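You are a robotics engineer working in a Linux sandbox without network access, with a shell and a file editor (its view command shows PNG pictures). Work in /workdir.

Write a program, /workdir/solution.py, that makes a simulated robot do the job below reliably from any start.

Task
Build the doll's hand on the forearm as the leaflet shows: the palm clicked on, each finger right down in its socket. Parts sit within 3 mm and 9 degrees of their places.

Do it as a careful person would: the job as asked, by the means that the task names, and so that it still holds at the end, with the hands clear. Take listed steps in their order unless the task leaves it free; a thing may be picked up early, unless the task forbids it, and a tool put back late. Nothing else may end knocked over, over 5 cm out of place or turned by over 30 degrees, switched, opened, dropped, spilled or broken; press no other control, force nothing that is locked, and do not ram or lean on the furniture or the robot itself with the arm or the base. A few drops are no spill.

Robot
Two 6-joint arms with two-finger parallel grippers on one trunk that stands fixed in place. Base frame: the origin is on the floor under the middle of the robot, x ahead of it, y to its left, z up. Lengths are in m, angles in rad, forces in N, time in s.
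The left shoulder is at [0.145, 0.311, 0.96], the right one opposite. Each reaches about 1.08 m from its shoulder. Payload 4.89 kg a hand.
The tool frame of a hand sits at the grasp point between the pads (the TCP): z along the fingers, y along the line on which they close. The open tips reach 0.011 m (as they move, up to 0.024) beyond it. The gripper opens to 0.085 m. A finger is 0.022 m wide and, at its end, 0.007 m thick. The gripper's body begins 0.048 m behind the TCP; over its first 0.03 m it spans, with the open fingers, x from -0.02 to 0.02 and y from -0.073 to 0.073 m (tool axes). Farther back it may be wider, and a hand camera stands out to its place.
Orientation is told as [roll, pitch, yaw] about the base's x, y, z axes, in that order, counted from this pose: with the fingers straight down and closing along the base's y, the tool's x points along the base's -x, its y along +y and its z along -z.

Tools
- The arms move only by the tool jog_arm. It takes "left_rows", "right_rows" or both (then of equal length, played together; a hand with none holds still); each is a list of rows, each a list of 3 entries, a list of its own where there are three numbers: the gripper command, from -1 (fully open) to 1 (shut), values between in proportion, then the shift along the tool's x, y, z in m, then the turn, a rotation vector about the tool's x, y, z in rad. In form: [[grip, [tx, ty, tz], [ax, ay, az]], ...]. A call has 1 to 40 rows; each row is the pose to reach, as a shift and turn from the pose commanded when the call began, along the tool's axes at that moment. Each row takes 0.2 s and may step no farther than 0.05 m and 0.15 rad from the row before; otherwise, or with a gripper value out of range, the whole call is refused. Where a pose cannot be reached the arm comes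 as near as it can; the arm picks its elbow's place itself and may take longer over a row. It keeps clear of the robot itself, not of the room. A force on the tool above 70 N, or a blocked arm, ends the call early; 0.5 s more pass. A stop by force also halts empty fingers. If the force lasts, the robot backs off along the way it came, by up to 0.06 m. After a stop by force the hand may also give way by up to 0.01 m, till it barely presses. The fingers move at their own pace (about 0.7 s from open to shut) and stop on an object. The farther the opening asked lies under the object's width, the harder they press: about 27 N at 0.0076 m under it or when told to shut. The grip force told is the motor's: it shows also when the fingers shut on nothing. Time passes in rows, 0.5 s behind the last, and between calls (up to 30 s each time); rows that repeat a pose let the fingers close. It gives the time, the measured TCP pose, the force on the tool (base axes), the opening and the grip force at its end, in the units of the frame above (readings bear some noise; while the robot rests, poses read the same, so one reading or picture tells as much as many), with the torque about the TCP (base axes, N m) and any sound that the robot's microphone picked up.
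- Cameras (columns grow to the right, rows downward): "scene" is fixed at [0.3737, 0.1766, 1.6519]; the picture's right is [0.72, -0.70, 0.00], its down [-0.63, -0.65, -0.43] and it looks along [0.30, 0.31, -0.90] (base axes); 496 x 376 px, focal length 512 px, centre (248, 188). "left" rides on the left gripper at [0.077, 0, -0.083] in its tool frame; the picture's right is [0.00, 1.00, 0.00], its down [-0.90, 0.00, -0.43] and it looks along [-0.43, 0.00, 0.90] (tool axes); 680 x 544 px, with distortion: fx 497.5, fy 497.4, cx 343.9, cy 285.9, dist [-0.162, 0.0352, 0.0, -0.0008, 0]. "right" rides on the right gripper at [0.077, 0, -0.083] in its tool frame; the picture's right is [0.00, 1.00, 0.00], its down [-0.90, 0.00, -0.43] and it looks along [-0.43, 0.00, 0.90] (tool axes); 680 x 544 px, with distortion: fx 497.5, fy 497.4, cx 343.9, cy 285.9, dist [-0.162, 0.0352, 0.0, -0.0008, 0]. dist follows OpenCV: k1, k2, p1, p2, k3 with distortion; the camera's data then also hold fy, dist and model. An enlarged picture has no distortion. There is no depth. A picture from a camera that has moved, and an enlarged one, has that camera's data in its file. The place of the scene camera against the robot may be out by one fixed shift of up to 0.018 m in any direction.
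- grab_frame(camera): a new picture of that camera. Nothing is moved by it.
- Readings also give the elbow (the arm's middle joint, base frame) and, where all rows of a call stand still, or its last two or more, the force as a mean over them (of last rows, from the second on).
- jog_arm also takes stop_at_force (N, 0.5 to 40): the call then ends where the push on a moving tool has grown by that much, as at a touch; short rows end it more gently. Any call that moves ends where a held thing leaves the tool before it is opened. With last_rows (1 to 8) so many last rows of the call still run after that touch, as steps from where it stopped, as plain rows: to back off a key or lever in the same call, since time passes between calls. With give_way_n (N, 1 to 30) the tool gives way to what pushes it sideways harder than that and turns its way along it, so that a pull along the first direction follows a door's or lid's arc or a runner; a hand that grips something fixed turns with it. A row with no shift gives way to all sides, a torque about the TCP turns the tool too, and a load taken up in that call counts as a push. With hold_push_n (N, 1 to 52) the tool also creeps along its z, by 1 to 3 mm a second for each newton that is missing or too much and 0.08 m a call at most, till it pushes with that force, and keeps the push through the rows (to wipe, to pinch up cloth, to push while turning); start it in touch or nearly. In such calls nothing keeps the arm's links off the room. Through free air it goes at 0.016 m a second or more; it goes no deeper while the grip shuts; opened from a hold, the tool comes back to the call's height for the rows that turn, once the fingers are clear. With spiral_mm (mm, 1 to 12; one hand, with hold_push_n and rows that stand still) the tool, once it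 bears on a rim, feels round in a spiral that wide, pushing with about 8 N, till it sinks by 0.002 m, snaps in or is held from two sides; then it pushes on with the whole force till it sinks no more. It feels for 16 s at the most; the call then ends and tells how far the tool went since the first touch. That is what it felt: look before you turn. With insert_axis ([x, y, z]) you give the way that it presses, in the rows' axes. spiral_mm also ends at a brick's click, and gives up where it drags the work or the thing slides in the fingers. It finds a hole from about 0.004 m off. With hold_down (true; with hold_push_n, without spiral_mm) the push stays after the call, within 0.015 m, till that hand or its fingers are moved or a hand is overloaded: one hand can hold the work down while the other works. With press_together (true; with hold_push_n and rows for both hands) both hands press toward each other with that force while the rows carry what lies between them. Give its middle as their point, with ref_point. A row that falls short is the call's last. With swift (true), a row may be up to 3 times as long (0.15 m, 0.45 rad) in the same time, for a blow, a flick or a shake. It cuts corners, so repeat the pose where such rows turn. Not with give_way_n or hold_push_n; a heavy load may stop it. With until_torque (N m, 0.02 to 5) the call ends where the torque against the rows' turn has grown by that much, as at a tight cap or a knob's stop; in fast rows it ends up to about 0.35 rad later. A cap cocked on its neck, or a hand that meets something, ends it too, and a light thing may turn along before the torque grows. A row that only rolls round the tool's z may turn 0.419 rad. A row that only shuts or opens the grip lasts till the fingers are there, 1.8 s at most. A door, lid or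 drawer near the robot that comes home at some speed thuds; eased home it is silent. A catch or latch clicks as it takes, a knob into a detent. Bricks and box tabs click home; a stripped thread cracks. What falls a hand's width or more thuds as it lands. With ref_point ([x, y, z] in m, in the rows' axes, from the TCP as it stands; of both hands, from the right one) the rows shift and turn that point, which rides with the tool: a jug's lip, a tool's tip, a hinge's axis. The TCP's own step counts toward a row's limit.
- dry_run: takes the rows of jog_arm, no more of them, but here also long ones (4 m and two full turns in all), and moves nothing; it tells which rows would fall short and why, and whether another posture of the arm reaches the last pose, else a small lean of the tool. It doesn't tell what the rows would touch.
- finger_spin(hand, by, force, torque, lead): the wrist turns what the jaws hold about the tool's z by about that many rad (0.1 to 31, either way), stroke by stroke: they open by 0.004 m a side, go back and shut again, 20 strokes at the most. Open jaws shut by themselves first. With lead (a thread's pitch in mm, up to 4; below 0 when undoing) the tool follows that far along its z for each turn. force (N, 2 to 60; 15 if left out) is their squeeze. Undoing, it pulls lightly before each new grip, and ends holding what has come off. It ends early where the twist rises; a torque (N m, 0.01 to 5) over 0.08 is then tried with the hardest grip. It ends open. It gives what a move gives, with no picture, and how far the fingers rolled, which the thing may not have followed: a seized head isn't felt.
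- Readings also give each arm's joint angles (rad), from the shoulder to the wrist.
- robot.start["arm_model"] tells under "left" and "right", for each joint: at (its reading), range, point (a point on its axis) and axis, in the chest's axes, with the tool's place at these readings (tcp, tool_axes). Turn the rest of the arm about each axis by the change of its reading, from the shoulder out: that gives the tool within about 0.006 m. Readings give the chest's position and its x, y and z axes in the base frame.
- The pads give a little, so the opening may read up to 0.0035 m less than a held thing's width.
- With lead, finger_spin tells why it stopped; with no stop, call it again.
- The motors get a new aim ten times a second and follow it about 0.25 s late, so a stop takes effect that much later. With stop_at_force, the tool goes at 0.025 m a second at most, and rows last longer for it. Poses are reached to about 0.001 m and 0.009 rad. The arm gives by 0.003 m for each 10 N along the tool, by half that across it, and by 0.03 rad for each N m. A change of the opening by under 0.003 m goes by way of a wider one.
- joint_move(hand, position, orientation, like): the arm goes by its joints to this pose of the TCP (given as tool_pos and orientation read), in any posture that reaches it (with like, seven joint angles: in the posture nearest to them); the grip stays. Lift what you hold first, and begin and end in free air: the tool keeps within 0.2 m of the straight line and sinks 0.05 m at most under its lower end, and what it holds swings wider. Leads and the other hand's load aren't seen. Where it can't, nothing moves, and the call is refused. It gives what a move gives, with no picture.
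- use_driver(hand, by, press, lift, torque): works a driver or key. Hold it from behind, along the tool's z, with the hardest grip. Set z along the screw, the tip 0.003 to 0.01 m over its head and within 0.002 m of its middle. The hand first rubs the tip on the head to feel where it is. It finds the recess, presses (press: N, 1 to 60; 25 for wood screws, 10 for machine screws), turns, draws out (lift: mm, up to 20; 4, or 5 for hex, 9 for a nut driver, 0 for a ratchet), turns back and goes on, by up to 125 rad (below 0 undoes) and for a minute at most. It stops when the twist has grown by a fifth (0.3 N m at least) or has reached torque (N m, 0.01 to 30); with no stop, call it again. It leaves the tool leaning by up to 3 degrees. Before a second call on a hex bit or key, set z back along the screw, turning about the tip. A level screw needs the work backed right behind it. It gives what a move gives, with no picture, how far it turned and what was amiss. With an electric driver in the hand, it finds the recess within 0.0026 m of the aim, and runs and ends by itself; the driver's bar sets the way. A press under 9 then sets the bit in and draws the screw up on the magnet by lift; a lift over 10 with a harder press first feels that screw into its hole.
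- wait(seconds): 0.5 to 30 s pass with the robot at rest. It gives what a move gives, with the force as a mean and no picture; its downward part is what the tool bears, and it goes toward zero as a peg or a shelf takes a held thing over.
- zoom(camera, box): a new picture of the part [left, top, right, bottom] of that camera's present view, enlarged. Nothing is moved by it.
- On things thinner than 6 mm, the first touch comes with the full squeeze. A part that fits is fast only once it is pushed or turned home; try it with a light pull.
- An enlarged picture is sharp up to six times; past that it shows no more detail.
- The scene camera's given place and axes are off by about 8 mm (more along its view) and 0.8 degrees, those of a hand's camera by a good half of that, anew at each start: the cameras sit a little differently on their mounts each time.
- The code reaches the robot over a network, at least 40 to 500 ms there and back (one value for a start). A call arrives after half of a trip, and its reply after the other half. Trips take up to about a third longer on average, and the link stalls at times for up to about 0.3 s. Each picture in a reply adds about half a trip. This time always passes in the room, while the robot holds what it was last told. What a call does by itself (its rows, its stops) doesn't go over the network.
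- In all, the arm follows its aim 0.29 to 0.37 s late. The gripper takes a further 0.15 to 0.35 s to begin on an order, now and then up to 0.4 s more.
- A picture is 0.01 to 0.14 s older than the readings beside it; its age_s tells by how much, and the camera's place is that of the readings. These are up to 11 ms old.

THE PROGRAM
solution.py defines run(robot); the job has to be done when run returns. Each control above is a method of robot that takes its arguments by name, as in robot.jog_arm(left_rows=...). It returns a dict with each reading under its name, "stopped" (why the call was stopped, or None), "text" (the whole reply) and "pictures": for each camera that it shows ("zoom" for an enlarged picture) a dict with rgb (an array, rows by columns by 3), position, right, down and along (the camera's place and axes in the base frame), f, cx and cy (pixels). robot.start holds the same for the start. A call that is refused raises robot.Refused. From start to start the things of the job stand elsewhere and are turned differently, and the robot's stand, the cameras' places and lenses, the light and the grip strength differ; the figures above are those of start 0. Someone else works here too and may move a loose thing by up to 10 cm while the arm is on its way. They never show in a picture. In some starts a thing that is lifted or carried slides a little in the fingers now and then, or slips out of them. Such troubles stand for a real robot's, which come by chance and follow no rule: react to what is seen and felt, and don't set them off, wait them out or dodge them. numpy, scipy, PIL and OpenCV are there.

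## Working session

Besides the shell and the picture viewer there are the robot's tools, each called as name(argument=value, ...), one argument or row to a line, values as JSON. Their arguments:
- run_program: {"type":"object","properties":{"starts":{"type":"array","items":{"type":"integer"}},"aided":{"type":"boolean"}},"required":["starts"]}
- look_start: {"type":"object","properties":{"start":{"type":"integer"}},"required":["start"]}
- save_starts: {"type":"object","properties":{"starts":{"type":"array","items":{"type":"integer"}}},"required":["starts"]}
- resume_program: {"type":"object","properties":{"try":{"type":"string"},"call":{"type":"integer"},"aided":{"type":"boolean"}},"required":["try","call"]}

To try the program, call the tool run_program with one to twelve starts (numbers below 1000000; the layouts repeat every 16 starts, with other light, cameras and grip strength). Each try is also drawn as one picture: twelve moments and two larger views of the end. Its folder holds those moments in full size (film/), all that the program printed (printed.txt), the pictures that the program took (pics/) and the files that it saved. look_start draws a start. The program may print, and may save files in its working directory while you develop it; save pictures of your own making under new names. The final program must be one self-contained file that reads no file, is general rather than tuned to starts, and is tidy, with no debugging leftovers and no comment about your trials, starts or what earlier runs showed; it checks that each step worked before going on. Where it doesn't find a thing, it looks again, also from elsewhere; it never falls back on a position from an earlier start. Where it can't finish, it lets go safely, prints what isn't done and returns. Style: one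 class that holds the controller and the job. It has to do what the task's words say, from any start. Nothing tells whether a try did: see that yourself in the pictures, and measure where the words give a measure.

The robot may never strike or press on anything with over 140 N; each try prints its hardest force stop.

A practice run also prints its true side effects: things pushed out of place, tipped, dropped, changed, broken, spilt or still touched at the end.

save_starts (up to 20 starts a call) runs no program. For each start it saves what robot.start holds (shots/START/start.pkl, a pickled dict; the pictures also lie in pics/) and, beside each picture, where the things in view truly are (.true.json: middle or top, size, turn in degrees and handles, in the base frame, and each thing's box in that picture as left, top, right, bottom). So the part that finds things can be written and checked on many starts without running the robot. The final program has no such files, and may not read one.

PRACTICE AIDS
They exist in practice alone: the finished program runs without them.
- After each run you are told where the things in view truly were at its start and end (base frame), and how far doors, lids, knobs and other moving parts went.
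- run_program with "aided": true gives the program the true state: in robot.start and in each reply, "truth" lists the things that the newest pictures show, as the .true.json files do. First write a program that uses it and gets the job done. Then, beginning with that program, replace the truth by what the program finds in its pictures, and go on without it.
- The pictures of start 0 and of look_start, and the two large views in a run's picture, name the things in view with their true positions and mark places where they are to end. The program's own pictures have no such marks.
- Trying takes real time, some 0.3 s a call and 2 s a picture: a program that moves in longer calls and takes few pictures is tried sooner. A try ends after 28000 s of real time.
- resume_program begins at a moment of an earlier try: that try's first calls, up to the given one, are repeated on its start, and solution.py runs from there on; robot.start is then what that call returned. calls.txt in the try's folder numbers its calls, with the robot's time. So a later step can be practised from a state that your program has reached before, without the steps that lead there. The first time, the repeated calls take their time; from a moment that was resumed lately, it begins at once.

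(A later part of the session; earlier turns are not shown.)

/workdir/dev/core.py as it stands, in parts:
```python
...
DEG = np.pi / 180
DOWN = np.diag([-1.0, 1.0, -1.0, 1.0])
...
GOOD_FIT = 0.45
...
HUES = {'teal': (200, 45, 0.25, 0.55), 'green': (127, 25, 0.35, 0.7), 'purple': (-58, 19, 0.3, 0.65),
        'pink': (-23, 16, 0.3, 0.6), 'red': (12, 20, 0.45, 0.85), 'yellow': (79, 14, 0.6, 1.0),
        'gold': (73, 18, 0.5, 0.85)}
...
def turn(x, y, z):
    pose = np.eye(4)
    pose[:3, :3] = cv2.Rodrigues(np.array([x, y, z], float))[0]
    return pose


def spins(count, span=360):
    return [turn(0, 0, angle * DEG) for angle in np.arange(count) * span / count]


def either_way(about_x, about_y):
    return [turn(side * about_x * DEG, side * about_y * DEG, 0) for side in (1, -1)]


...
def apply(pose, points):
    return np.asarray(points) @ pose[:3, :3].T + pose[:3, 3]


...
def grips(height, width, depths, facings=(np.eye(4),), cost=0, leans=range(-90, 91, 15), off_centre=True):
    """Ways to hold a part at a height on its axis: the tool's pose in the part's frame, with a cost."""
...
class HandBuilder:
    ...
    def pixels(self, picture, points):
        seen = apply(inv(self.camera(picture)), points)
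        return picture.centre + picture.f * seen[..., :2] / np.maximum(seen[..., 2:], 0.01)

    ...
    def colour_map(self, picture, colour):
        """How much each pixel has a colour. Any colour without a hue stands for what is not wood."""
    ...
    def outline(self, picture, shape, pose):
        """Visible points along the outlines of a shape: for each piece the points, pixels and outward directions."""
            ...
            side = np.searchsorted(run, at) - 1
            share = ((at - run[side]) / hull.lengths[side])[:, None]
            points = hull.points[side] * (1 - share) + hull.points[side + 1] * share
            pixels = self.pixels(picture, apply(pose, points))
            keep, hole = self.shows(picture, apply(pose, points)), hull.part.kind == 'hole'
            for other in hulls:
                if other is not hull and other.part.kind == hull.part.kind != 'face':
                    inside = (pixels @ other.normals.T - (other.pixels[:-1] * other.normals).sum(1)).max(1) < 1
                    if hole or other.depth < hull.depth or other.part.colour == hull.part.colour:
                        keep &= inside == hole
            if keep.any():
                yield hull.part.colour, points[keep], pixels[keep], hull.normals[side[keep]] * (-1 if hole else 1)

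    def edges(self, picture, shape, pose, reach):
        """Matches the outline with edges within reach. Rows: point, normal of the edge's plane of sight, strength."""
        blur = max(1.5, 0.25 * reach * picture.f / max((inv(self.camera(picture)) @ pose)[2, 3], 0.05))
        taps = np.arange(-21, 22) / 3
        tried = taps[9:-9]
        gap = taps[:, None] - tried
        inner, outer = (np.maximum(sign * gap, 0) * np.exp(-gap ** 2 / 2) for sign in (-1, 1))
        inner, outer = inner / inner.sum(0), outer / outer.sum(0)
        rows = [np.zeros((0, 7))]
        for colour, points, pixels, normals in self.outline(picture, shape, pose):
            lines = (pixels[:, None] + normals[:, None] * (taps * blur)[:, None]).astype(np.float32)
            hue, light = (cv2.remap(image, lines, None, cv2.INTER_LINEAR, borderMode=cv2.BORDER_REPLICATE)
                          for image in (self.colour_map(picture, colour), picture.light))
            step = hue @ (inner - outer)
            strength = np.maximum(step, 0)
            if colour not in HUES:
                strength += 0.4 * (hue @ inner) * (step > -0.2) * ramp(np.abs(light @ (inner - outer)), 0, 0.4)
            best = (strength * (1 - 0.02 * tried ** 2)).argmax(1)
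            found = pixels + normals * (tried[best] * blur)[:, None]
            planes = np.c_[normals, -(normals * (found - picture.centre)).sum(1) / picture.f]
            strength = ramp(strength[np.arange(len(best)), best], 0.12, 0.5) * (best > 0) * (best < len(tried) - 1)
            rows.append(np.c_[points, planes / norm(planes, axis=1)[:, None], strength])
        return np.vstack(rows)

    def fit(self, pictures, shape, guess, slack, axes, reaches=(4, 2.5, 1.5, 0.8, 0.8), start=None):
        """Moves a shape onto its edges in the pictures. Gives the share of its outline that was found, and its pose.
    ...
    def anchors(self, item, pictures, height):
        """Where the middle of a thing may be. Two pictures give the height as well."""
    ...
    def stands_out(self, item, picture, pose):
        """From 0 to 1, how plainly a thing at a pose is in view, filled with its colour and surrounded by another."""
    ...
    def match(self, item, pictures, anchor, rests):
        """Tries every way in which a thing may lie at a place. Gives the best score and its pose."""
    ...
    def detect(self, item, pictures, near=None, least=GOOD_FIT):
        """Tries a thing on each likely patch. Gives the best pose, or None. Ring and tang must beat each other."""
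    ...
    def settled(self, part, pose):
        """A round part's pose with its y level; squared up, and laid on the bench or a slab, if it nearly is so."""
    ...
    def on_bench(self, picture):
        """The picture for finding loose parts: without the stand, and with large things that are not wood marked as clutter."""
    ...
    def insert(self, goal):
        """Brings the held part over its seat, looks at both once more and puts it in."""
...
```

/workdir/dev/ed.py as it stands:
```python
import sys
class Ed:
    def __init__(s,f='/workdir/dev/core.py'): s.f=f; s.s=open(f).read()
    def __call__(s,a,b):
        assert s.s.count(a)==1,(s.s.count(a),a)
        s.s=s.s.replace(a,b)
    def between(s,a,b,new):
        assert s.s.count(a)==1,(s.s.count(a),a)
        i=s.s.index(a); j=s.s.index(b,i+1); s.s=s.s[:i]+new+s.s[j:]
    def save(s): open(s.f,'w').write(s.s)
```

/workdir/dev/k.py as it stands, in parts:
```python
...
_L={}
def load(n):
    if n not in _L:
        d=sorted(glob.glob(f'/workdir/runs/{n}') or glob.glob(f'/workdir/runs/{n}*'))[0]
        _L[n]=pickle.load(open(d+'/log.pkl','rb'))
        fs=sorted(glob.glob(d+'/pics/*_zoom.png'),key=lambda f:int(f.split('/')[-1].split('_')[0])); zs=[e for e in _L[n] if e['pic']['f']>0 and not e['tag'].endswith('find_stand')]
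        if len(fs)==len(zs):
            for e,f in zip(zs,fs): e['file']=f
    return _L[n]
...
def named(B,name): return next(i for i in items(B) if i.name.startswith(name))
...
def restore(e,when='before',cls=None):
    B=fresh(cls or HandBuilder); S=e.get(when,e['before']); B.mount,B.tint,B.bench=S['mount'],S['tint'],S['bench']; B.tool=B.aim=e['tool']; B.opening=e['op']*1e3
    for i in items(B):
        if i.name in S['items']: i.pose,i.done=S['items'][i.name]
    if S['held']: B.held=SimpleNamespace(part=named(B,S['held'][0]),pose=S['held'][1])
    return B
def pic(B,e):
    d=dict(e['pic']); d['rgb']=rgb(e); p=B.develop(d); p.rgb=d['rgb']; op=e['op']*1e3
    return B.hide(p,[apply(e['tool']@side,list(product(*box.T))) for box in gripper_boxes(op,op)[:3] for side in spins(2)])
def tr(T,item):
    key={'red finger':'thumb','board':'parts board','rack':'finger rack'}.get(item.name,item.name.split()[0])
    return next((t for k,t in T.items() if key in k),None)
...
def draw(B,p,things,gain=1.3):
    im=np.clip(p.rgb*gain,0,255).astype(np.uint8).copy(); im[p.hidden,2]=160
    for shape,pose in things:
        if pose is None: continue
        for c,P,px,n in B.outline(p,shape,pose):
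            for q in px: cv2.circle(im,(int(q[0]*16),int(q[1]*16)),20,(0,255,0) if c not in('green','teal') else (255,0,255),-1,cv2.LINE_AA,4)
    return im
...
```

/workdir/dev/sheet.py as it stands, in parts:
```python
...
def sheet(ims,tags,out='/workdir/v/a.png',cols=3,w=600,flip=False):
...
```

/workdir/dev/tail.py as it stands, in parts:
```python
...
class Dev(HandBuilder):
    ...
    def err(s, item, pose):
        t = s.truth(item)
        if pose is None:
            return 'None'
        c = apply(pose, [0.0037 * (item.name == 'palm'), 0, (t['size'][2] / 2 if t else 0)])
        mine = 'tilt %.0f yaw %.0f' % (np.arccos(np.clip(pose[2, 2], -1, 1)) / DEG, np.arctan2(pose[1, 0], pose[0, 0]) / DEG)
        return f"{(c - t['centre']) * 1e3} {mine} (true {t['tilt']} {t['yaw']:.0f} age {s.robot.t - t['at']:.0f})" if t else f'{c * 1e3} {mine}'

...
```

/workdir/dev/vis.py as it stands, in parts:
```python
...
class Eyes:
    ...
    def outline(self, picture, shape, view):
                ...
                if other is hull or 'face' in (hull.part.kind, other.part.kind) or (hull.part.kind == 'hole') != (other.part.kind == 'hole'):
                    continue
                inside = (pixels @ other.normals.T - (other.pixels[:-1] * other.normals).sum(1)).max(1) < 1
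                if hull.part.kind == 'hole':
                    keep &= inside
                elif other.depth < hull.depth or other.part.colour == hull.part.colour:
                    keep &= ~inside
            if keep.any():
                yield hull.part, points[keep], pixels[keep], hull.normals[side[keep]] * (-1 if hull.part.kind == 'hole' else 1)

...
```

```bash
cd /workdir/dev; cat > r1.py <<'EOF'
# regression of inspect: python3 r1.py part-regex [run-regex]
from k import *
import k as K
from multiprocessing import Pool
def cases(run):
    L=load(run); out=[]; i=0
    while i<len(L)-1:
        if L[i]['tag'].endswith('inspect/look_twice') and L[i+1]['tag'].endswith('inspect/look_twice'):
            out.append(i); i+=2
        else: i+=1
    return out
def one(run,i):
    L=load(run); e=L[i+1]; B=restore(e); part=named(B,e['part']); t=tr(e['T'],part)
    if t is None or e['t']-t['at']>1: return None
    P=[pic(B,x) for x in L[i:i+2]]; c=np.array(t['centre'])
    if max(norm(B.pixels(p,c)-p.centre) for p in P)>230: return None
    part.pose=None
    return B,part,P,t,e
def work(run):
    res=[]
    try: I=cases(run)
    except Exception as x: return []
    for i in I:
        e=load(run)[i]
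        if not re.search(sys.argv[1],e['part']): continue
        r=one(run,i)
        if not r: continue
        B,part,P,t,e=r; t0=time.process_time()
        pose=B.detect(part,[B.on_bench(p) for p in P],near=np.array(t['centre']))
        if pose is not None and part is not B.palm: pose=B.settled(part,pose)
        if pose is None: res.append((run,i,part.name,t['tilt'],None,None,time.process_time()-t0)); continue
        d=(apply(pose,[0.0037*(part.name=='palm'),0,t['size'][2]/2])-t['centre'])*1e3; tilt=np.arccos(np.clip(pose[2,2],-1,1))/DEG
        tt=min(t['tilt'],180-t['tilt']) if part.kind=='hoop' else t['tilt']
        res.append((run,i,part.name,tt,d,tilt-tt,time.process_time()-t0))
    K._L.clear()
    return res
if __name__=='__main__':
    runs=[d.split('/')[-2] for d in sorted(glob.glob('/workdir/runs/*/log.pkl'))]
    runs=[r for r in runs if r>='016' and re.search(sys.argv[2] if len(sys.argv)>2 else '',r)]
    R=sum(Pool(2).map(work,runs,1),[])
    bad=[r for r in R if r[4] is None or norm(r[4])>2.2 or abs(r[5])>6]
    for r in bad: print(r[0],r[1],r[2],'true tilt',r[3],r[4] if r[4] is None else r[4].round(1),r[5] and round(r[5]))
    good=[r for r in R if not any(r is b for b in bad)]
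    print(len(R),'cases',len(bad),'bad; rms',np.sqrt(np.mean([r[4]**2 for r in good],0)),'tilt rms %.1f'%np.sqrt(np.mean([r[5]**2 for r in good])),'time %.1f'%np.mean([r[6] for r in R]), 'tilted', sum(r[3]>5 for r in R))
EOF
time python3 r1.py cuff; time python3 r1.py ring; time python3 r1.py palm
```

```text
2 cases 0 bad; rms [0.38 0.24 0.49] tilt rms 0.3 time 0.5 tilted 1
14 cases 0 bad; rms [0.6  0.49 0.48] tilt rms 0.8 time 0.7 tilted 4
1 cases 0 bad; rms [0.2  0.01 1.3 ] tilt rms 0.4 time 1.3 tilted 0
real	0m4.102s
user	0m7.119s
sys	0m0.441s

real	0m9.726s
user	0m15.590s
sys	0m0.569s

real	0m7.819s
user	0m13.371s
sys	0m1.144s
```

```bash
cd /workdir/dev; cat > /tmp/a.py <<'EOF'
import sys; sys.path.insert(0,'/workdir/dev')
from r1 import *
print(cases('026_start40'))
L=load('026_start40'); e=L[17]; B=restore(e); part=named(B,e['part']); t=tr(e['T'],part); print(e['part'],t,e['t'])
P=[pic(B,x) for x in L[16:18]]; print([B.pixels(p,np.array(t['centre']))-p.centre for p in P], P[0].light.shape)
EOF
python3 /tmp/a.py
```

```text
[10, 16, 20, 24, 28, 32, 35, 41, 47, 50, 53, 56, 59, 62, 65]
cuff {'name': 'lace cuff', 'centre': [0.649, 0.437, 0.735], 'size': [0.039, 0.039, 0.01], 'yaw': 141.0, 'tilt': 180, 'foot_top_z': [0.73, 0.74], 'at': 109.1} 109.1
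[array([215.06,  -4.22]), array([-241.5 ,  -15.27])] (545, 680)
```

```bash
cd /workdir/dev; sed -i 's/norm(B.pixels(p,c)-p.centre) for p in P)>230/norm(B.pixels(p,c)-[340,272]) for p in P)>230/' r1.py; time python3 r1.py cuff; time python3 r1.py ring; time python3 r1.py palm
```

```text
026_start34 20 cuff true tilt 47 [-1.1 -0.8 -1.8] -9
026_start40 16 cuff true tilt 0 [0.6 1.  4.2] 14
026_start40 20 cuff true tilt 0 [ 0.4 -0.3  4.2] 14
026_start40 24 cuff true tilt 0 [-0.   0.5  3.9] 13
026_start40 28 cuff true tilt 0 [-0.   0.3  4.2] 14
59 cases 5 bad; rms [0.49 0.36 0.57] tilt rms 0.4 time 0.8 tilted 19
40 cases 0 bad; rms [0.63 0.44 0.59] tilt rms 1.0 time 0.7 tilted 6
026_start36 28 palm true tilt 121 None None
026_start36 62 palm true tilt 121 [-1.1  3.1  5.2] 36
026_start36 65 palm true tilt 66 [  6.7  -4.2 -18.9] 53
026_start36 68 palm true tilt 60 [-1.3 -2.4  2.1] 73
026_start36 71 palm true tilt 60 [ 0.2 -1.  -1.7] 75
026_start36 74 palm true tilt 60 [-0.4  0.  -1.4] 75
026_start36 77 palm true tilt 60 [-0.6 -0.2 -1.5] 75
026_start36 80 palm true tilt 60 [-0.1 -0.  -2.4] 75
94 cases 8 bad; rms [0.52 0.42 0.73] tilt rms 1.2 time 1.8 tilted 53
real	0m29.371s
user	0m54.263s
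sys	0m1.154s

real	0m17.798s
user	0m32.266s
sys	0m0.984s

real	1m35.195s
user	2m56.426s
sys	0m1.915s
```

```bash
cd /workdir/dev; cat > /tmp/a.py <<'EOF'
import sys; sys.path.insert(0,'/workdir/dev')
from r1 import *
ims=[]
for run,i in [('026_start40',16),('026_start40',20),('026_start40',24),('026_start40',28),('026_start34',20)]:
    B,part,P,t,e=one(run,i); P2=[B.on_bench(p) for p in P]
    for a in B.anchors(part,P2,B.bench+0.005):
        if norm(a-t['centre'])<0.02:
            for rests in (part.rests[:1],part.rests[1:]):
                sc,pose=B.match(part,P2,a,rests); print(run,i,(a-t['centre'])*1e3,round(sc,2),err(e['T'],part,pose))
                if i in(24,20):
                  for p in P2[:2]:
                    q=copy(p); 
                    if rests is not part.rests[:1] and len(rests)>1: q.rgb=np.dstack([B.colour_map(p,'plain')*196]*3)
                    c=B.pixels(p,a).astype(int); ims.append(draw(B,q,[(part.shape,pose)])[max(0,c[1]-130):c[1]+130,max(0,c[0]-160):c[0]+160])
sheet(ims,['']*len(ims),cols=4,w=480)
EOF
python3 /tmp/a.py
```

```text
026_start40 16 [1.85 0.64 1.27] 0.64 [ 0.5  0.7 -1. ] tilt 0/180 yaw 12/141
026_start40 16 [1.85 0.64 1.27] 0.64 [0.6 1.  2. ] tilt 14/180 yaw -81/141
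026_start40 20 [ 1.7  -2.9  -4.66] 0.59 [ 0.5 -0.5 -0.2] tilt 0/180 yaw -5/150
026_start40 20 [ 1.7  -2.9  -4.66] 0.64 [ 0.4 -0.3  4. ] tilt 14/180 yaw -153/150
026_start40 24 [-2.15  0.23  7.81] 0.6 [ 0.   0.4 -0.4] tilt 0/180 yaw 9/158
026_start40 24 [-2.15  0.23  7.81] 0.63 [-0.   0.5  3.2] tilt 13/180 yaw 59/158
026_start40 28 [-0.18  1.43  3.58] 0.59 [0.1 0.2 0.3] tilt 0/180 yaw -0/177
026_start40 28 [-0.18  1.43  3.58] 0.64 [0.  0.3 3.7] tilt 14/180 yaw -48/177
026_start34 20 [-1.94 -0.42  1.08] 0.39 [-1.7 -0.6  2.2] tilt 0/47 yaw -45/-72
026_start34 20 [-1.94 -0.42  1.08] 0.51 [-1.1 -0.8  0.1] tilt 38/47 yaw -91/-72
```

View /workdir/v/a.png

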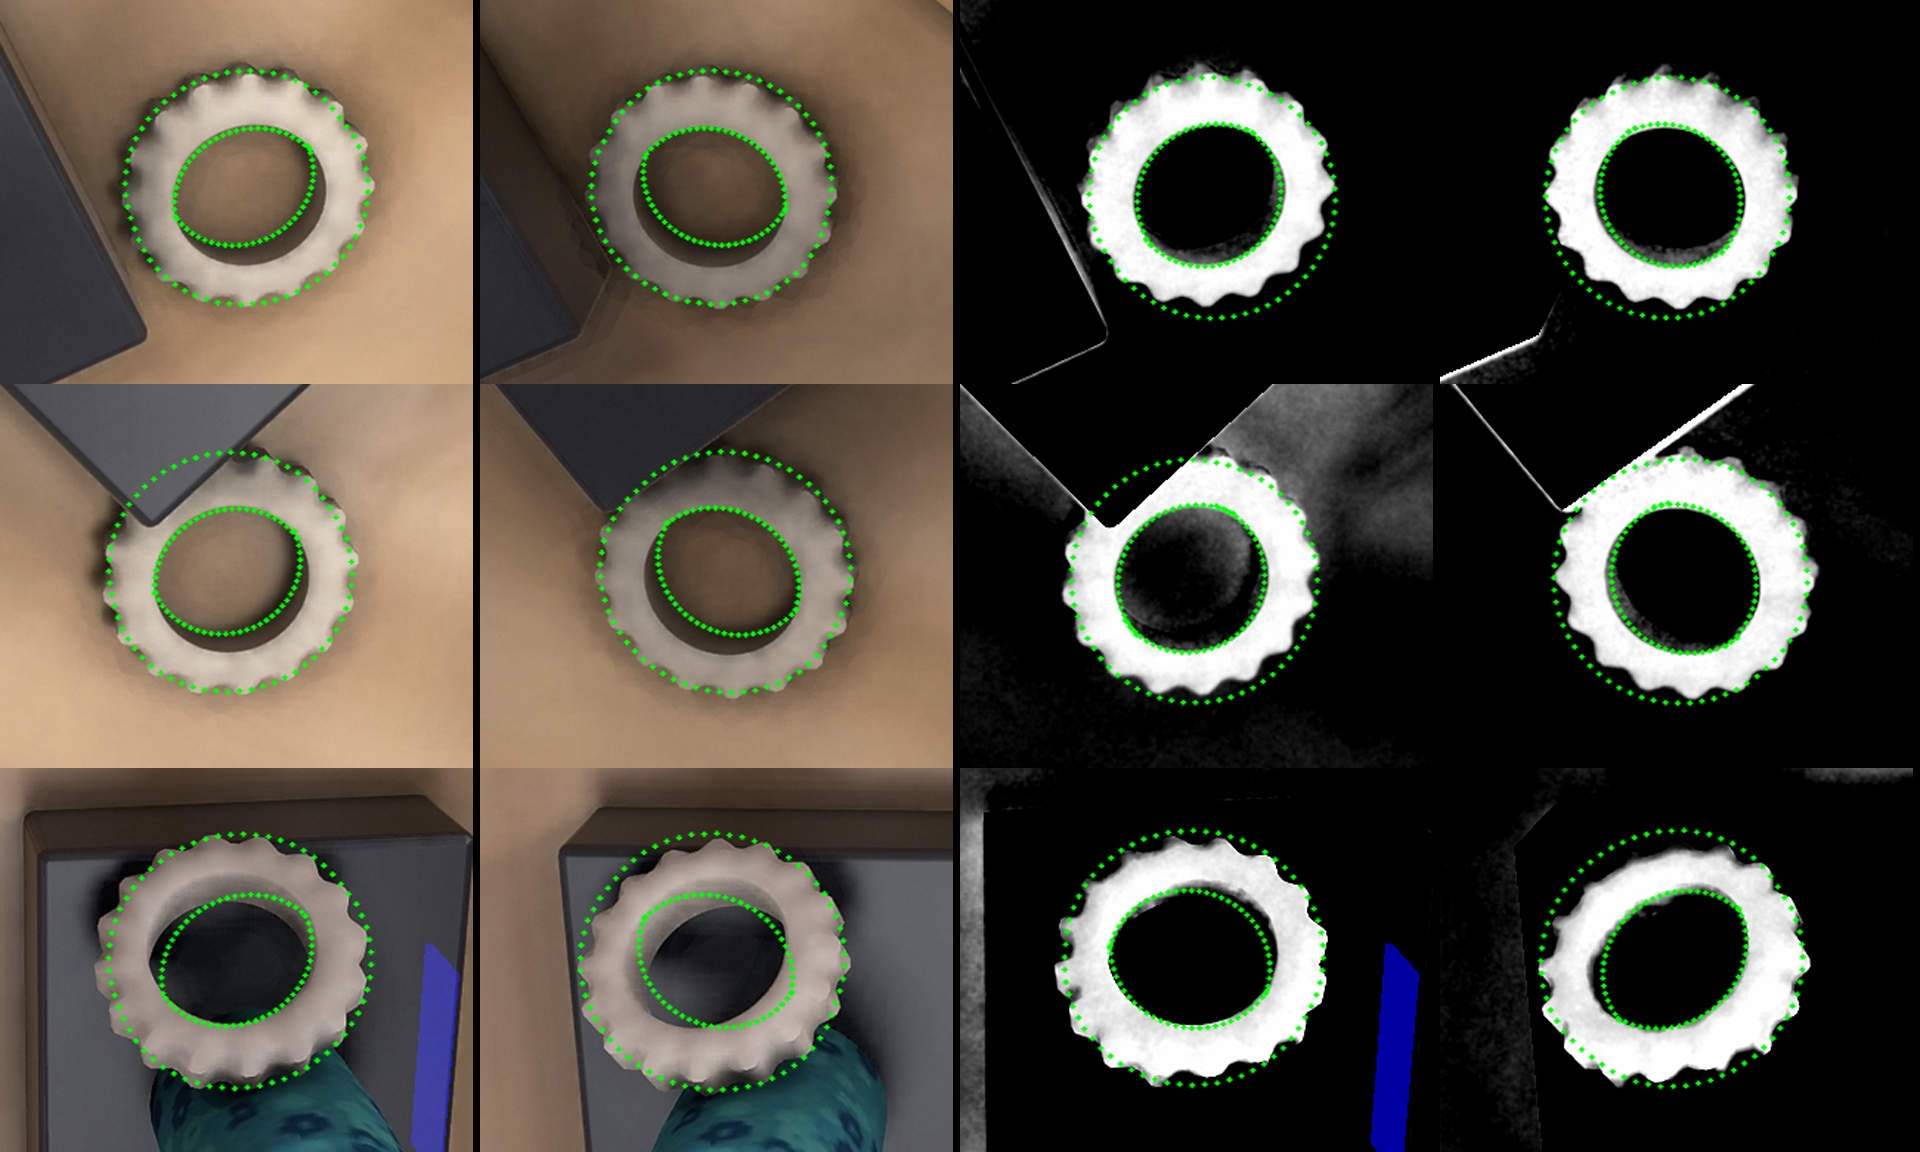

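```bash
cd /workdir/dev; cat > r2.py <<'EOF'
from r1 import *
import core, inspect as I, textwrap
V=sys.argv[1]
src=textwrap.dedent(I.getsource(HandBuilder.edges)); so=textwrap.dedent(I.getsource(HandBuilder.outline))
so=so.replace("yield hull.part.colour,","yield hull.part,"); src=src.replace("for colour, points, pixels, normals in self.outline(picture, shape, pose):","for part, points, pixels, normals in self.outline(picture, shape, pose):\n        colour = part.colour")
if 'B' in V: src=src.replace("0.4 * (hue @ inner) *","0.4 * np.maximum(hue @ inner, part.kind == 'hole') *")
if 'C' in V: so=so.replace("if hole or other.depth < hull.depth or other.part.colour == hull.part.colour:","if other.depth < hull.depth or other.part.colour == hull.part.colour and not hole:")
exec(src,vars(core)); exec(so,vars(core)); HandBuilder.edges=core.edges; HandBuilder.outline=core.outline
def work(run):
    res=[]
    for i in cases(run):
        if load(run)[i]['part']!='cuff': continue
        r=one(run,i)
        if not r: continue
        B,part,P,t,e=r; P=[B.on_bench(p) for p in P]
        A=[a for a in B.anchors(part,P,B.bench+0.005) if norm(a-t['centre'])<0.02]
        f,g=(max([B.match(part,P,a,rests) for a in A],key=first) for rests in (part.rests[:1],part.rests[1:]))
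        res.append((min(t['tilt'],180-t['tilt']),round(f[0],2),round(g[0]-f[0],2),round(np.arccos(abs(g[1][2,2]))/DEG) if g[1] is not None else -1,norm(apply(max(f,g,key=first)[1],part.middle)-t['centre'])*1e3))
    K._L.clear(); return res
runs=[d.split('/')[-2] for d in sorted(glob.glob('/workdir/runs/*/log.pkl'))]
R=sorted(sum(Pool(2).map(work,[r for r in runs if r>='016'],1),[]))
print(V,'flat:',sorted([(float(r[2]),r[3]) for r in R if r[0]<3 and r[3]>=10])[-8:],'minq',min(r[1] for r in R if r[0]<3),'err',np.mean([r[4] for r in R]).round(2))
print('  tilted:',[(r[0],float(r[2]),r[3]) for r in R if r[0]>=3])
EOF
for v in A B BC C; do python3 r2.py $v; done
```

```text
A flat: [(-0.04, 12), (-0.0, 14), (0.03, 13), (0.05, 14), (0.05, 14)] minq 0.59 err 1.04
  tilted: [(15, 0.27, 14), (15, 0.28, 14), (15, 0.15, 15), (16, 0.27, 16), (16, 0.27, 16), (16, 0.26, 16), (16, 0.23, 16), (18, 0.22, 18), (18, 0.29, 18), (18, 0.29, 18), (23, 0.24, 23), (24, 0.36, 23), (24, 0.32, 23), (24, 0.33, 23), (31, 0.42, 30), (45, 0.45, 44), (47, 0.13, 38), (90, 0.73, 90), (90, 0.74, 87)]
B flat: [(-0.04, 13), (-0.01, 13), (-0.01, 13), (0.01, 14)] minq 0.62 err 0.94
  tilted: [(15, 0.26, 14), (15, 0.27, 14), (15, 0.16, 15), (16, 0.27, 16), (16, 0.27, 16), (16, 0.23, 16), (16, 0.26, 16), (18, 0.22, 18), (18, 0.29, 18), (18, 0.29, 18), (23, 0.27, 23), (24, 0.35, 23), (24, 0.32, 23), (24, 0.34, 23), (31, 0.43, 30), (45, 0.44, 44), (47, 0.14, 41), (90, 0.73, 87), (90, 0.73, 90)]
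BC flat: [(-0.13, 16)] minq 0.56 err 1.13
  tilted: [(15, 0.22, 14), (15, 0.23, 15), (15, 0.21, 15), (16, 0.19, 16), (16, 0.21, 16), (16, 0.21, 16), (16, 0.19, 16), (18, 0.19, 18), (18, 0.24, 17), (18, 0.24, 17), (23, 0.33, 23), (24, 0.29, 23), (24, 0.3, 23), (24, 0.32, 23), (31, 0.37, 30), (45, 0.4, 44), (47, 0.19, 49), (90, 0.46, 89), (90, 0.49, 90)]
C flat: [(-0.1, 17)] minq 0.55 err 1.09
  tilted: [(15, 0.23, 15), (15, 0.22, 15), (15, 0.2, 15), (16, 0.22, 16), (16, 0.24, 16), (16, 0.23, 16), (16, 0.21, 16), (18, 0.19, 17), (18, 0.24, 17), (18, 0.25, 18), (23, 0.3, 23), (24, 0.29, 23), (24, 0.3, 23), (24, 0.32, 23), (31, 0.37, 30), (45, 0.39, 44), (47, 0.17, 50), (90, 0.44, 90), (90, 0.49, 89)]
```

```bash
cd /workdir/dev; cat > /tmp/e.py <<'EOF'
import sys; sys.path.insert(0,'/workdir/dev')
from ed import Ed
e=Ed()
e("""                    if hole or other.depth < hull.depth or other.part.colour == hull.part.colour:
                        keep &= inside == hole
""","""                    blends_in = other.part.colour == hull.part.colour and (hull.part.colour in HUES or not hole)
                    if other.depth < hull.depth or blends_in:
                        keep &= inside == hole
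""")
e("""    rests = [(spin @ turn(roll * DEG, 0, 0), 15 if roll else 2) for roll in (0, 65, -65, 100, -100) for spin in spins(12)]
""","""    tipped = either_way(65, 0) + either_way(100, 0) + either_way(0, 65) + either_way(0, 118) + [DOWN]
    rests = [(spin, 2) for spin in spins(12)] + [(spin @ tip, 15) for tip in tipped for spin in spins(12)]
""")
e("ways += grips(z, width, (6, 4), across, cost, off_centre=False)","ways += grips(z, width, (6, 4), across, cost)")
e.save()
EOF
python3 /tmp/e.py; time python3 r1.py 'cuff|palm'
```

```text
019_start33 22 palm true tilt 0 [ 4.9 -0.9 -5. ] 102
019_start33 31 palm true tilt 0 [ 6.4 -0.1 -1.7] 5
019_start34 24 palm true tilt 0 [ 2.6  1.2 -4.3] 109
019_start35 22 palm true tilt 0 [ 1.2 -0.8 -6.3] 92
025_start33 22 palm true tilt 0 [ 5.4 -0.9 -5.5] 100
025_start34 24 palm true tilt 0 [ 1.9  0.5 -3.1] 104
025_start35 22 palm true tilt 0 [ 1.2 -0.7 -6.2] 92
026_start33 25 palm true tilt 0 [ 5.4 -1.9 -0.7] 6
153 cases 8 bad; rms [0.52 0.42 0.66] tilt rms 1.1 time 2.0 tilted 72
real	2m54.677s
user	5m24.112s
sys	0m2.045s
```

```bash
cd /workdir/dev; cat > /tmp/a.py <<'EOF'
import sys; sys.path.insert(0,'/workdir/dev')
from r1 import *
ims=[]
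for run,i in [('019_start33',22),('019_start33',31),('019_start34',24),('019_start35',22),('026_start33',25)]:
    B,part,P,t,e=one(run,i); P2=[B.on_bench(p) for p in P]; best={}
    for a in B.anchors(part,P2,B.bench+0.027):
        if norm(a-t['centre'])<0.06:
            for n,rests in enumerate((part.rests[:12],part.rests[12:],part.rests)):
                sc,pose=B.match(part,P2,a,rests); print(run,i,n,((a-t['centre'])*1e3).round(),round(sc,2),err(e['T'],part,pose))
                best[n]=max(best.get(n,(0,None)),(sc,pose),key=first)
    for n in (0,2):
        for p in P2:
            c=B.pixels(p,np.array(t['centre'])).astype(int); ims.append(draw(B,p,[(part.shape,best[n][1])])[max(0,c[1]-150):c[1]+150,max(0,c[0]-200):c[0]+200])
sheet(ims,['']*len(ims),cols=4,w=420)
EOF
python3 /tmp/a.py
```

```text
019_start33 22 0 [ 6. -2. -6.] 0.94 [ 0.8  0.1 -0.6] tilt 0/0 yaw 159/159
019_start33 22 1 [ 6. -2. -6.] 0.68 [ 4.9 -0.9 -5. ] tilt 102/0 yaw 153/159
019_start33 22 2 [ 6. -2. -6.] 0.68 [ 4.9 -0.9 -5. ] tilt 102/0 yaw 153/159
019_start33 31 0 [-0. -2. 15.] 0.95 [ 0.9 -0.4 -0.8] tilt 0/0 yaw -175/-175
019_start33 31 1 [-0. -2. 15.] 0.68 [ 5.8 -0.6 -5.2] tilt 99/0 yaw -164/-175
019_start33 31 2 [-0. -2. 15.] 0.8 [ 6.4 -0.1 -1.7] tilt 5/0 yaw 6/-175
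019_start33 31 0 [-15.  16.  -2.] 0 None
019_start33 31 1 [-15.  16.  -2.] 0.6 [ 0.8  0.1 -2.1] tilt 129/0 yaw -170/-175
019_start33 31 2 [-15.  16.  -2.] 0.6 [ 0.8  0.1 -2.1] tilt 129/0 yaw -170/-175
019_start34 24 0 [ 1. -1.  8.] 0.95 [ 0.1  0.6 -1. ] tilt 0/0 yaw -165/-165
019_start34 24 1 [ 1. -1.  8.] 0.7 [ 2.6  1.2 -4.3] tilt 109/0 yaw -167/-165
019_start34 24 2 [ 1. -1.  8.] 0.7 [ 2.6  1.2 -4.3] tilt 109/0 yaw -167/-165
019_start35 22 0 [-0. -2. -1.] 0.91 [-0.4 -0.1 -1.1] tilt 0/0 yaw 3/3
019_start35 22 1 [-0. -2. -1.] 0.72 [ 1.2 -0.8 -6.3] tilt 92/0 yaw -121/3
019_start35 22 2 [-0. -2. -1.] 0.72 [ 1.2 -0.8 -6.3] tilt 92/0 yaw -121/3
026_start33 25 0 [-1. -3.  9.] 0.96 [ 0.4 -0.1  0.2] tilt 0/0 yaw 159/159
026_start33 25 1 [-1. -3.  9.] 0.69 [ 5.2 -1.1 -4.4] tilt 99/0 yaw 148/159
026_start33 25 2 [-1. -3.  9.] 0.8 [ 5.4 -1.9 -0.7] tilt 6/0 yaw -21/159
```

View /workdir/v/a.png

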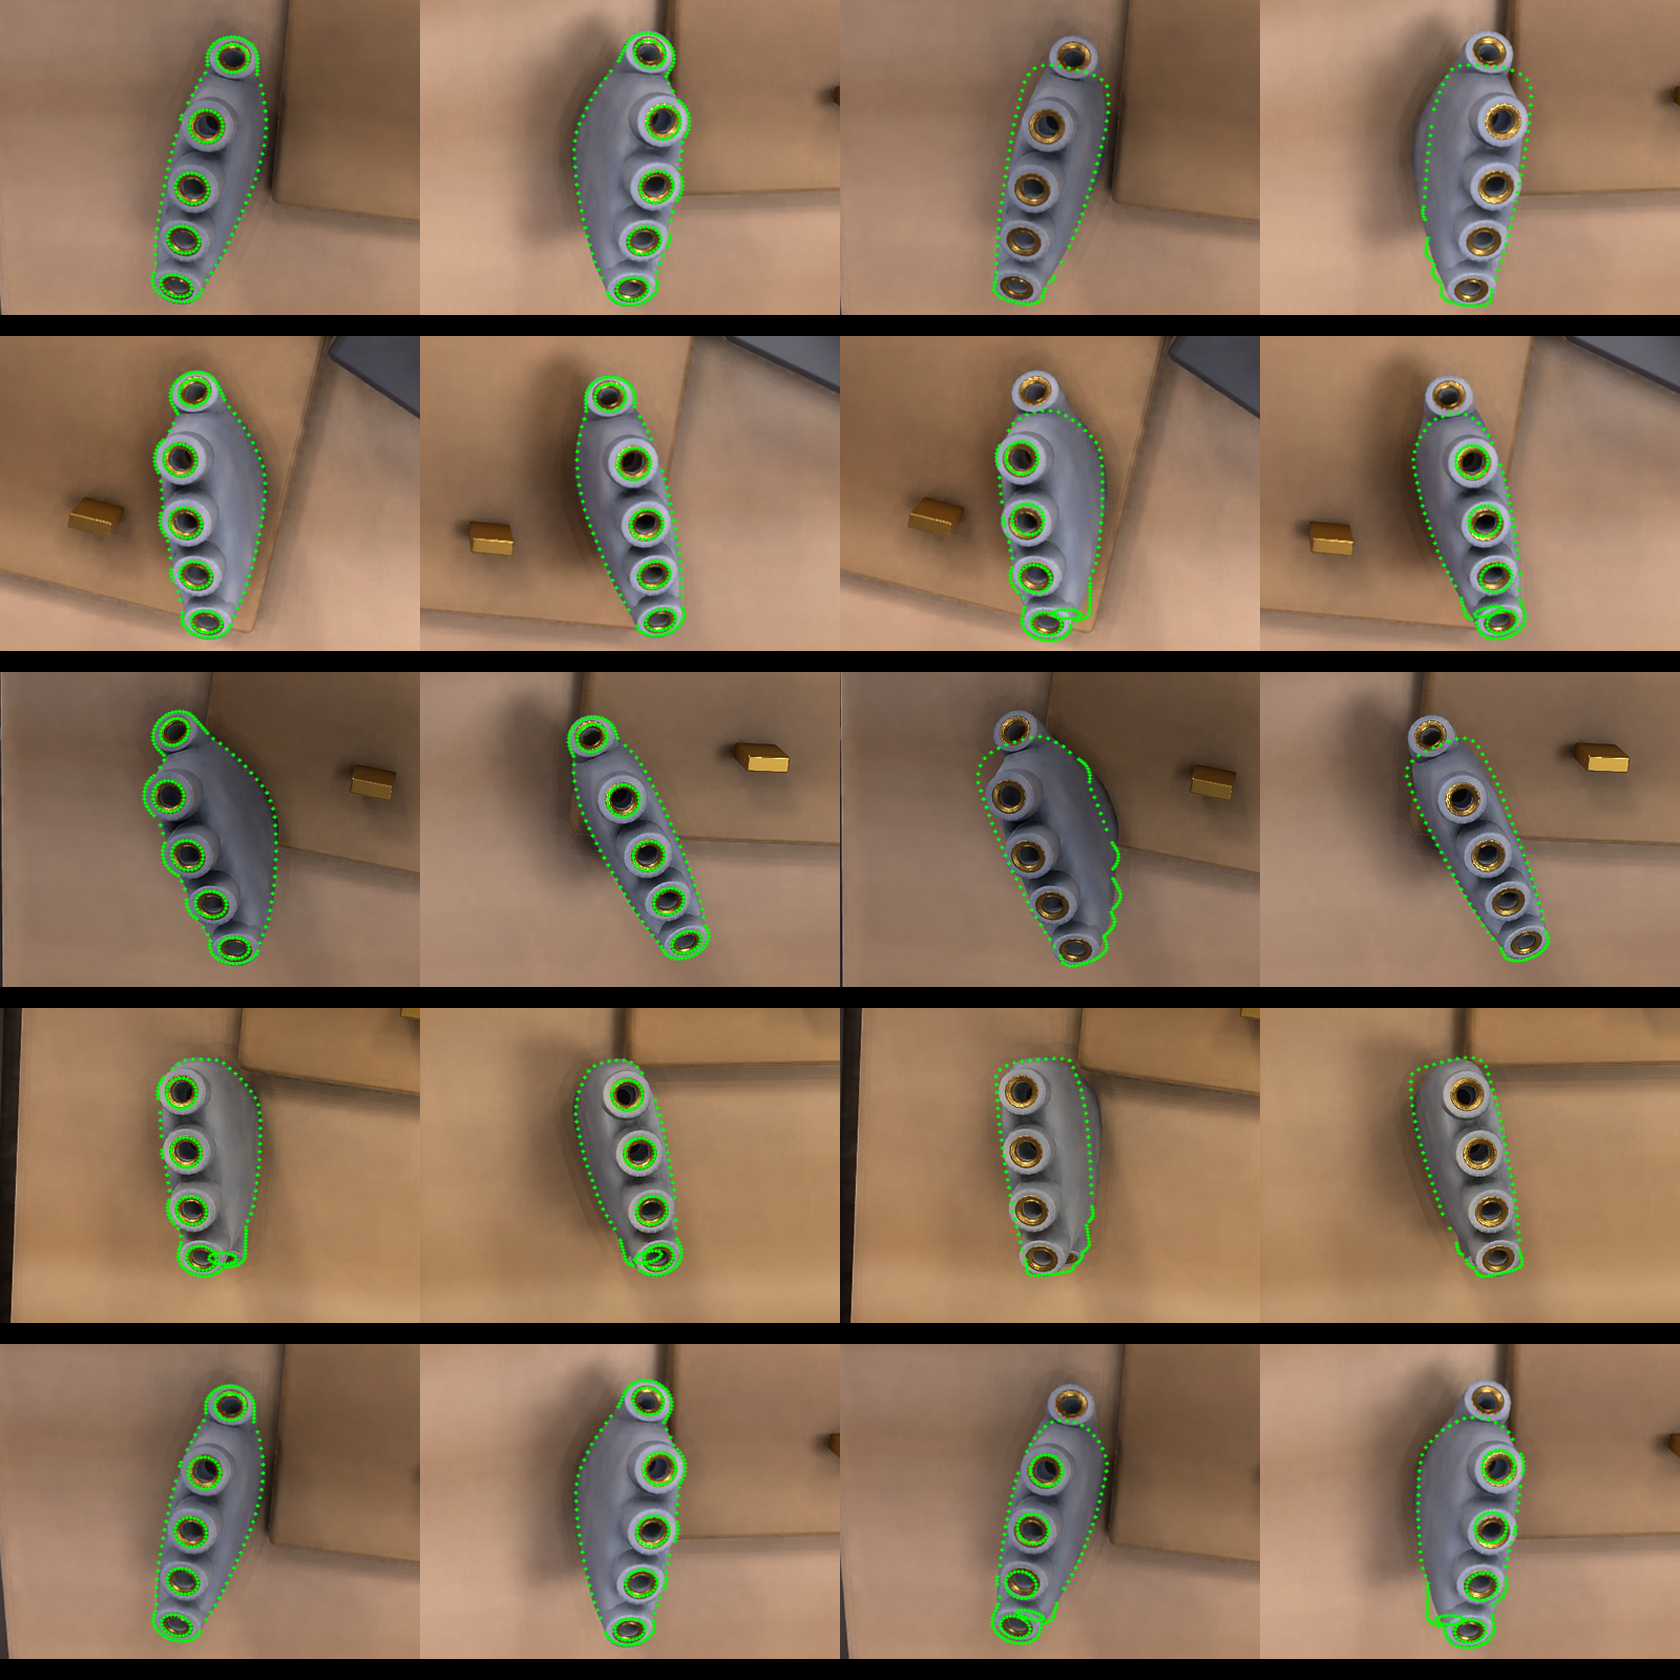

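```bash
cd /workdir/dev; cat > /tmp/e.py <<'EOF'
import sys; sys.path.insert(0,'/workdir/dev')
from ed import Ed
e=Ed()
e.between("            trials.append((*self.fit(*problem, reaches[:3])","    def worth_a_look",'''            trials.append((0, guess, problem, 0.04 * (tilt < 5)))
        for stage, count in ((reaches[:3], 5 + len(rests) // 4), (reaches[2:5], 5)):
            trials = [(*self.fit(*problem, stage, start), problem, bonus) for _, start, problem, bonus in trials]
            trials = sorted(trials, key=lambda trial: -trial[0] - 3 * trial[3])[:count]
        best = 0, None
        for _, start, problem, bonus in trials:
            quality, pose = self.fit(*problem, reaches[4:], start)
            if not bonus and quality > 0.7 * max(best[0], GOOD_FIT):
                tips = [problem[4] @ spin @ turn(0.3, 0, 0) @ inv(problem[4] @ spin) @ pose for spin in spins(4)]
                quality, pose = max([(quality, pose)] + [self.fit(*problem, reaches[3:], tip) for tip in tips], key=first)
            if quality + bonus > best[0]:
                score = (quality + bonus) * max(self.stands_out(item, picture, pose) for picture in pictures)
                best = max(best, (score, pose), key=first)
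        return best

''')
e.save()
EOF
python3 /tmp/e.py; time python3 r1.py 'cuff|palm|ring'
```

```text
193 cases 0 bad; rms [0.55 0.42 0.65] tilt rms 1.0 time 2.1 tilted 78
real	3m38.590s
user	6m51.923s
sys	0m2.596s
```

```bash
cd /workdir/dev; time python3 r1.py finger
```

```text
019_start32 105 purple finger true tilt 137 [-0.2  0.3 -2.4] 0
019_start41 52 pink finger true tilt 90 [-0.1 -1.4  3.6] 11
019_start41 58 pink finger true tilt 90 [-0.5 -1.7  3.7] 12
019_start41 61 pink finger true tilt 90 [-0.5 -0.  -3.4] 0.0
019_start41 64 pink finger true tilt 90 [-0.5 -1.2  4.1] 13
019_start41 98 green finger true tilt 114 [-1.5  0.1  2.4] 5
019_start41 108 green finger true tilt 113 [ 0.8 -0.5 -6.1] -9
019_start41 117 yellow finger true tilt 90 [ 0.5  2.7 -4.7] -6
019_start41 123 yellow finger true tilt 90 [ 0.7  2.5 -4.7] -8
019_start41 126 yellow finger true tilt 90 [ 0.6  2.1 -3.5] -6
019_start41 129 yellow finger true tilt 90 [ 0.7  2.7 -5.4] -8
025_start34 36 pink finger true tilt 0 [-0.3  0.4 -2.3] 0.0
025_start34 183 purple finger true tilt 90 [ 0.2  0.4 -2.5] 0.0
026_start34 74 green finger true tilt 90 [ 0.   0.8 -2.3] 0.0
026_start34 105 purple finger true tilt 90 [-2.4  0.5  3.1] 8
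267 cases 15 bad; rms [0.56 0.59 0.75] tilt rms 0.8 time 0.7 tilted 133
real	1m43.659s
user	3m16.241s
sys	0m4.527s
```

```bash
cd /workdir/dev; cat > r3.py <<'EOF'
from r1 import *
ims=[];T=[]
for a in sys.argv[1:]:
    run,i=a.split(':'); i=int(i)
    B,part,P,t,e=one(run,i); P2=[B.on_bench(p) for p in P]
    pose=B.detect(part,P2,near=np.array(t['centre'])); print(a,err(e['T'],part,pose),err(e['T'],part,B.settled(part,pose)),t['centre'], 'stand',err(e['T'],B.stand,B.stand.pose))
    for p in P2:
        c=B.pixels(p,np.array(t['centre'])).astype(int); ims.append(draw(B,p,[(part.shape,pose)],1.6)[max(0,c[1]-150):c[1]+150,max(0,c[0]-200):c[0]+200]); T.append(a)
sheet(ims,T,cols=4,w=480)
EOF
python3 r3.py 019_start41:52 019_start41:61 019_start41:98 019_start41:108 019_start41:117 026_start34:105 025_start34:183 026_start34:74
```

```text
019_start41:52 [-0.1 -1.4  3.4] tilt 101/90 yaw -21/-119 [-0.1 -1.4  3.6] tilt 101/90 yaw -32/-119 [0.657, 0.446, 0.734] stand [-0.4 -0.2  1.3] tilt 0/0 yaw -99/-98
019_start41:61 [-0.5 -0.  -2.9] tilt 92/90 yaw -112/-119 [-0.5 -0.  -3.4] tilt 90/90 yaw 151/-119 [0.657, 0.446, 0.734] stand [-0.   0.2  1.3] tilt 0/0 yaw -100/-98
019_start41:98 [-1.5  0.1  3.7] tilt 119/114 yaw -53/60 [-1.5  0.1  2.4] tilt 119/114 yaw -42/60 [0.695, 0.441, 0.742] stand [-0.2  0.2  1.3] tilt 0/0 yaw -100/-98
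019_start41:108 [ 0.8 -0.5 -6.1] tilt 104/113 yaw -73/88 [ 0.8 -0.5 -6.1] tilt 104/113 yaw -33/88 [0.692, 0.44, 0.742] stand [-0.1  0.2  1.3] tilt 0/0 yaw -100/-98
019_start41:117 [ 0.5  2.7 -4.7] tilt 84/90 yaw 8/-102 [ 0.5  2.7 -4.7] tilt 84/90 yaw -15/-102 [0.729, 0.448, 0.734] stand [-0.4  0.2  1.3] tilt 0/0 yaw -100/-98
026_start34:105 [-2.4  0.5  5.3] tilt 98/90 yaw -91/-4 [-2.4  0.5  3.1] tilt 98/90 yaw -95/-4 [0.664, 0.434, 0.734] stand [-1.3 -0.1  1. ] tilt 0/0 yaw -98/-98
025_start34:183 [ 0.2  0.4 -1.6] tilt 93/90 yaw -43/-60 [ 0.2  0.4 -2.5] tilt 90/90 yaw -149/-60 [0.651, 0.463, 0.734] stand [-0.   0.1  0.8] tilt 0/0 yaw -96/-95
026_start34:74 [ 0.   0.8 -2. ] tilt 91/90 yaw 174/-147 [ 0.   0.8 -2.3] tilt 90/90 yaw -57/-147 [0.708, 0.436, 0.734] stand [-0.3 -0.3  1. ] tilt 0/0 yaw -98/-98
```

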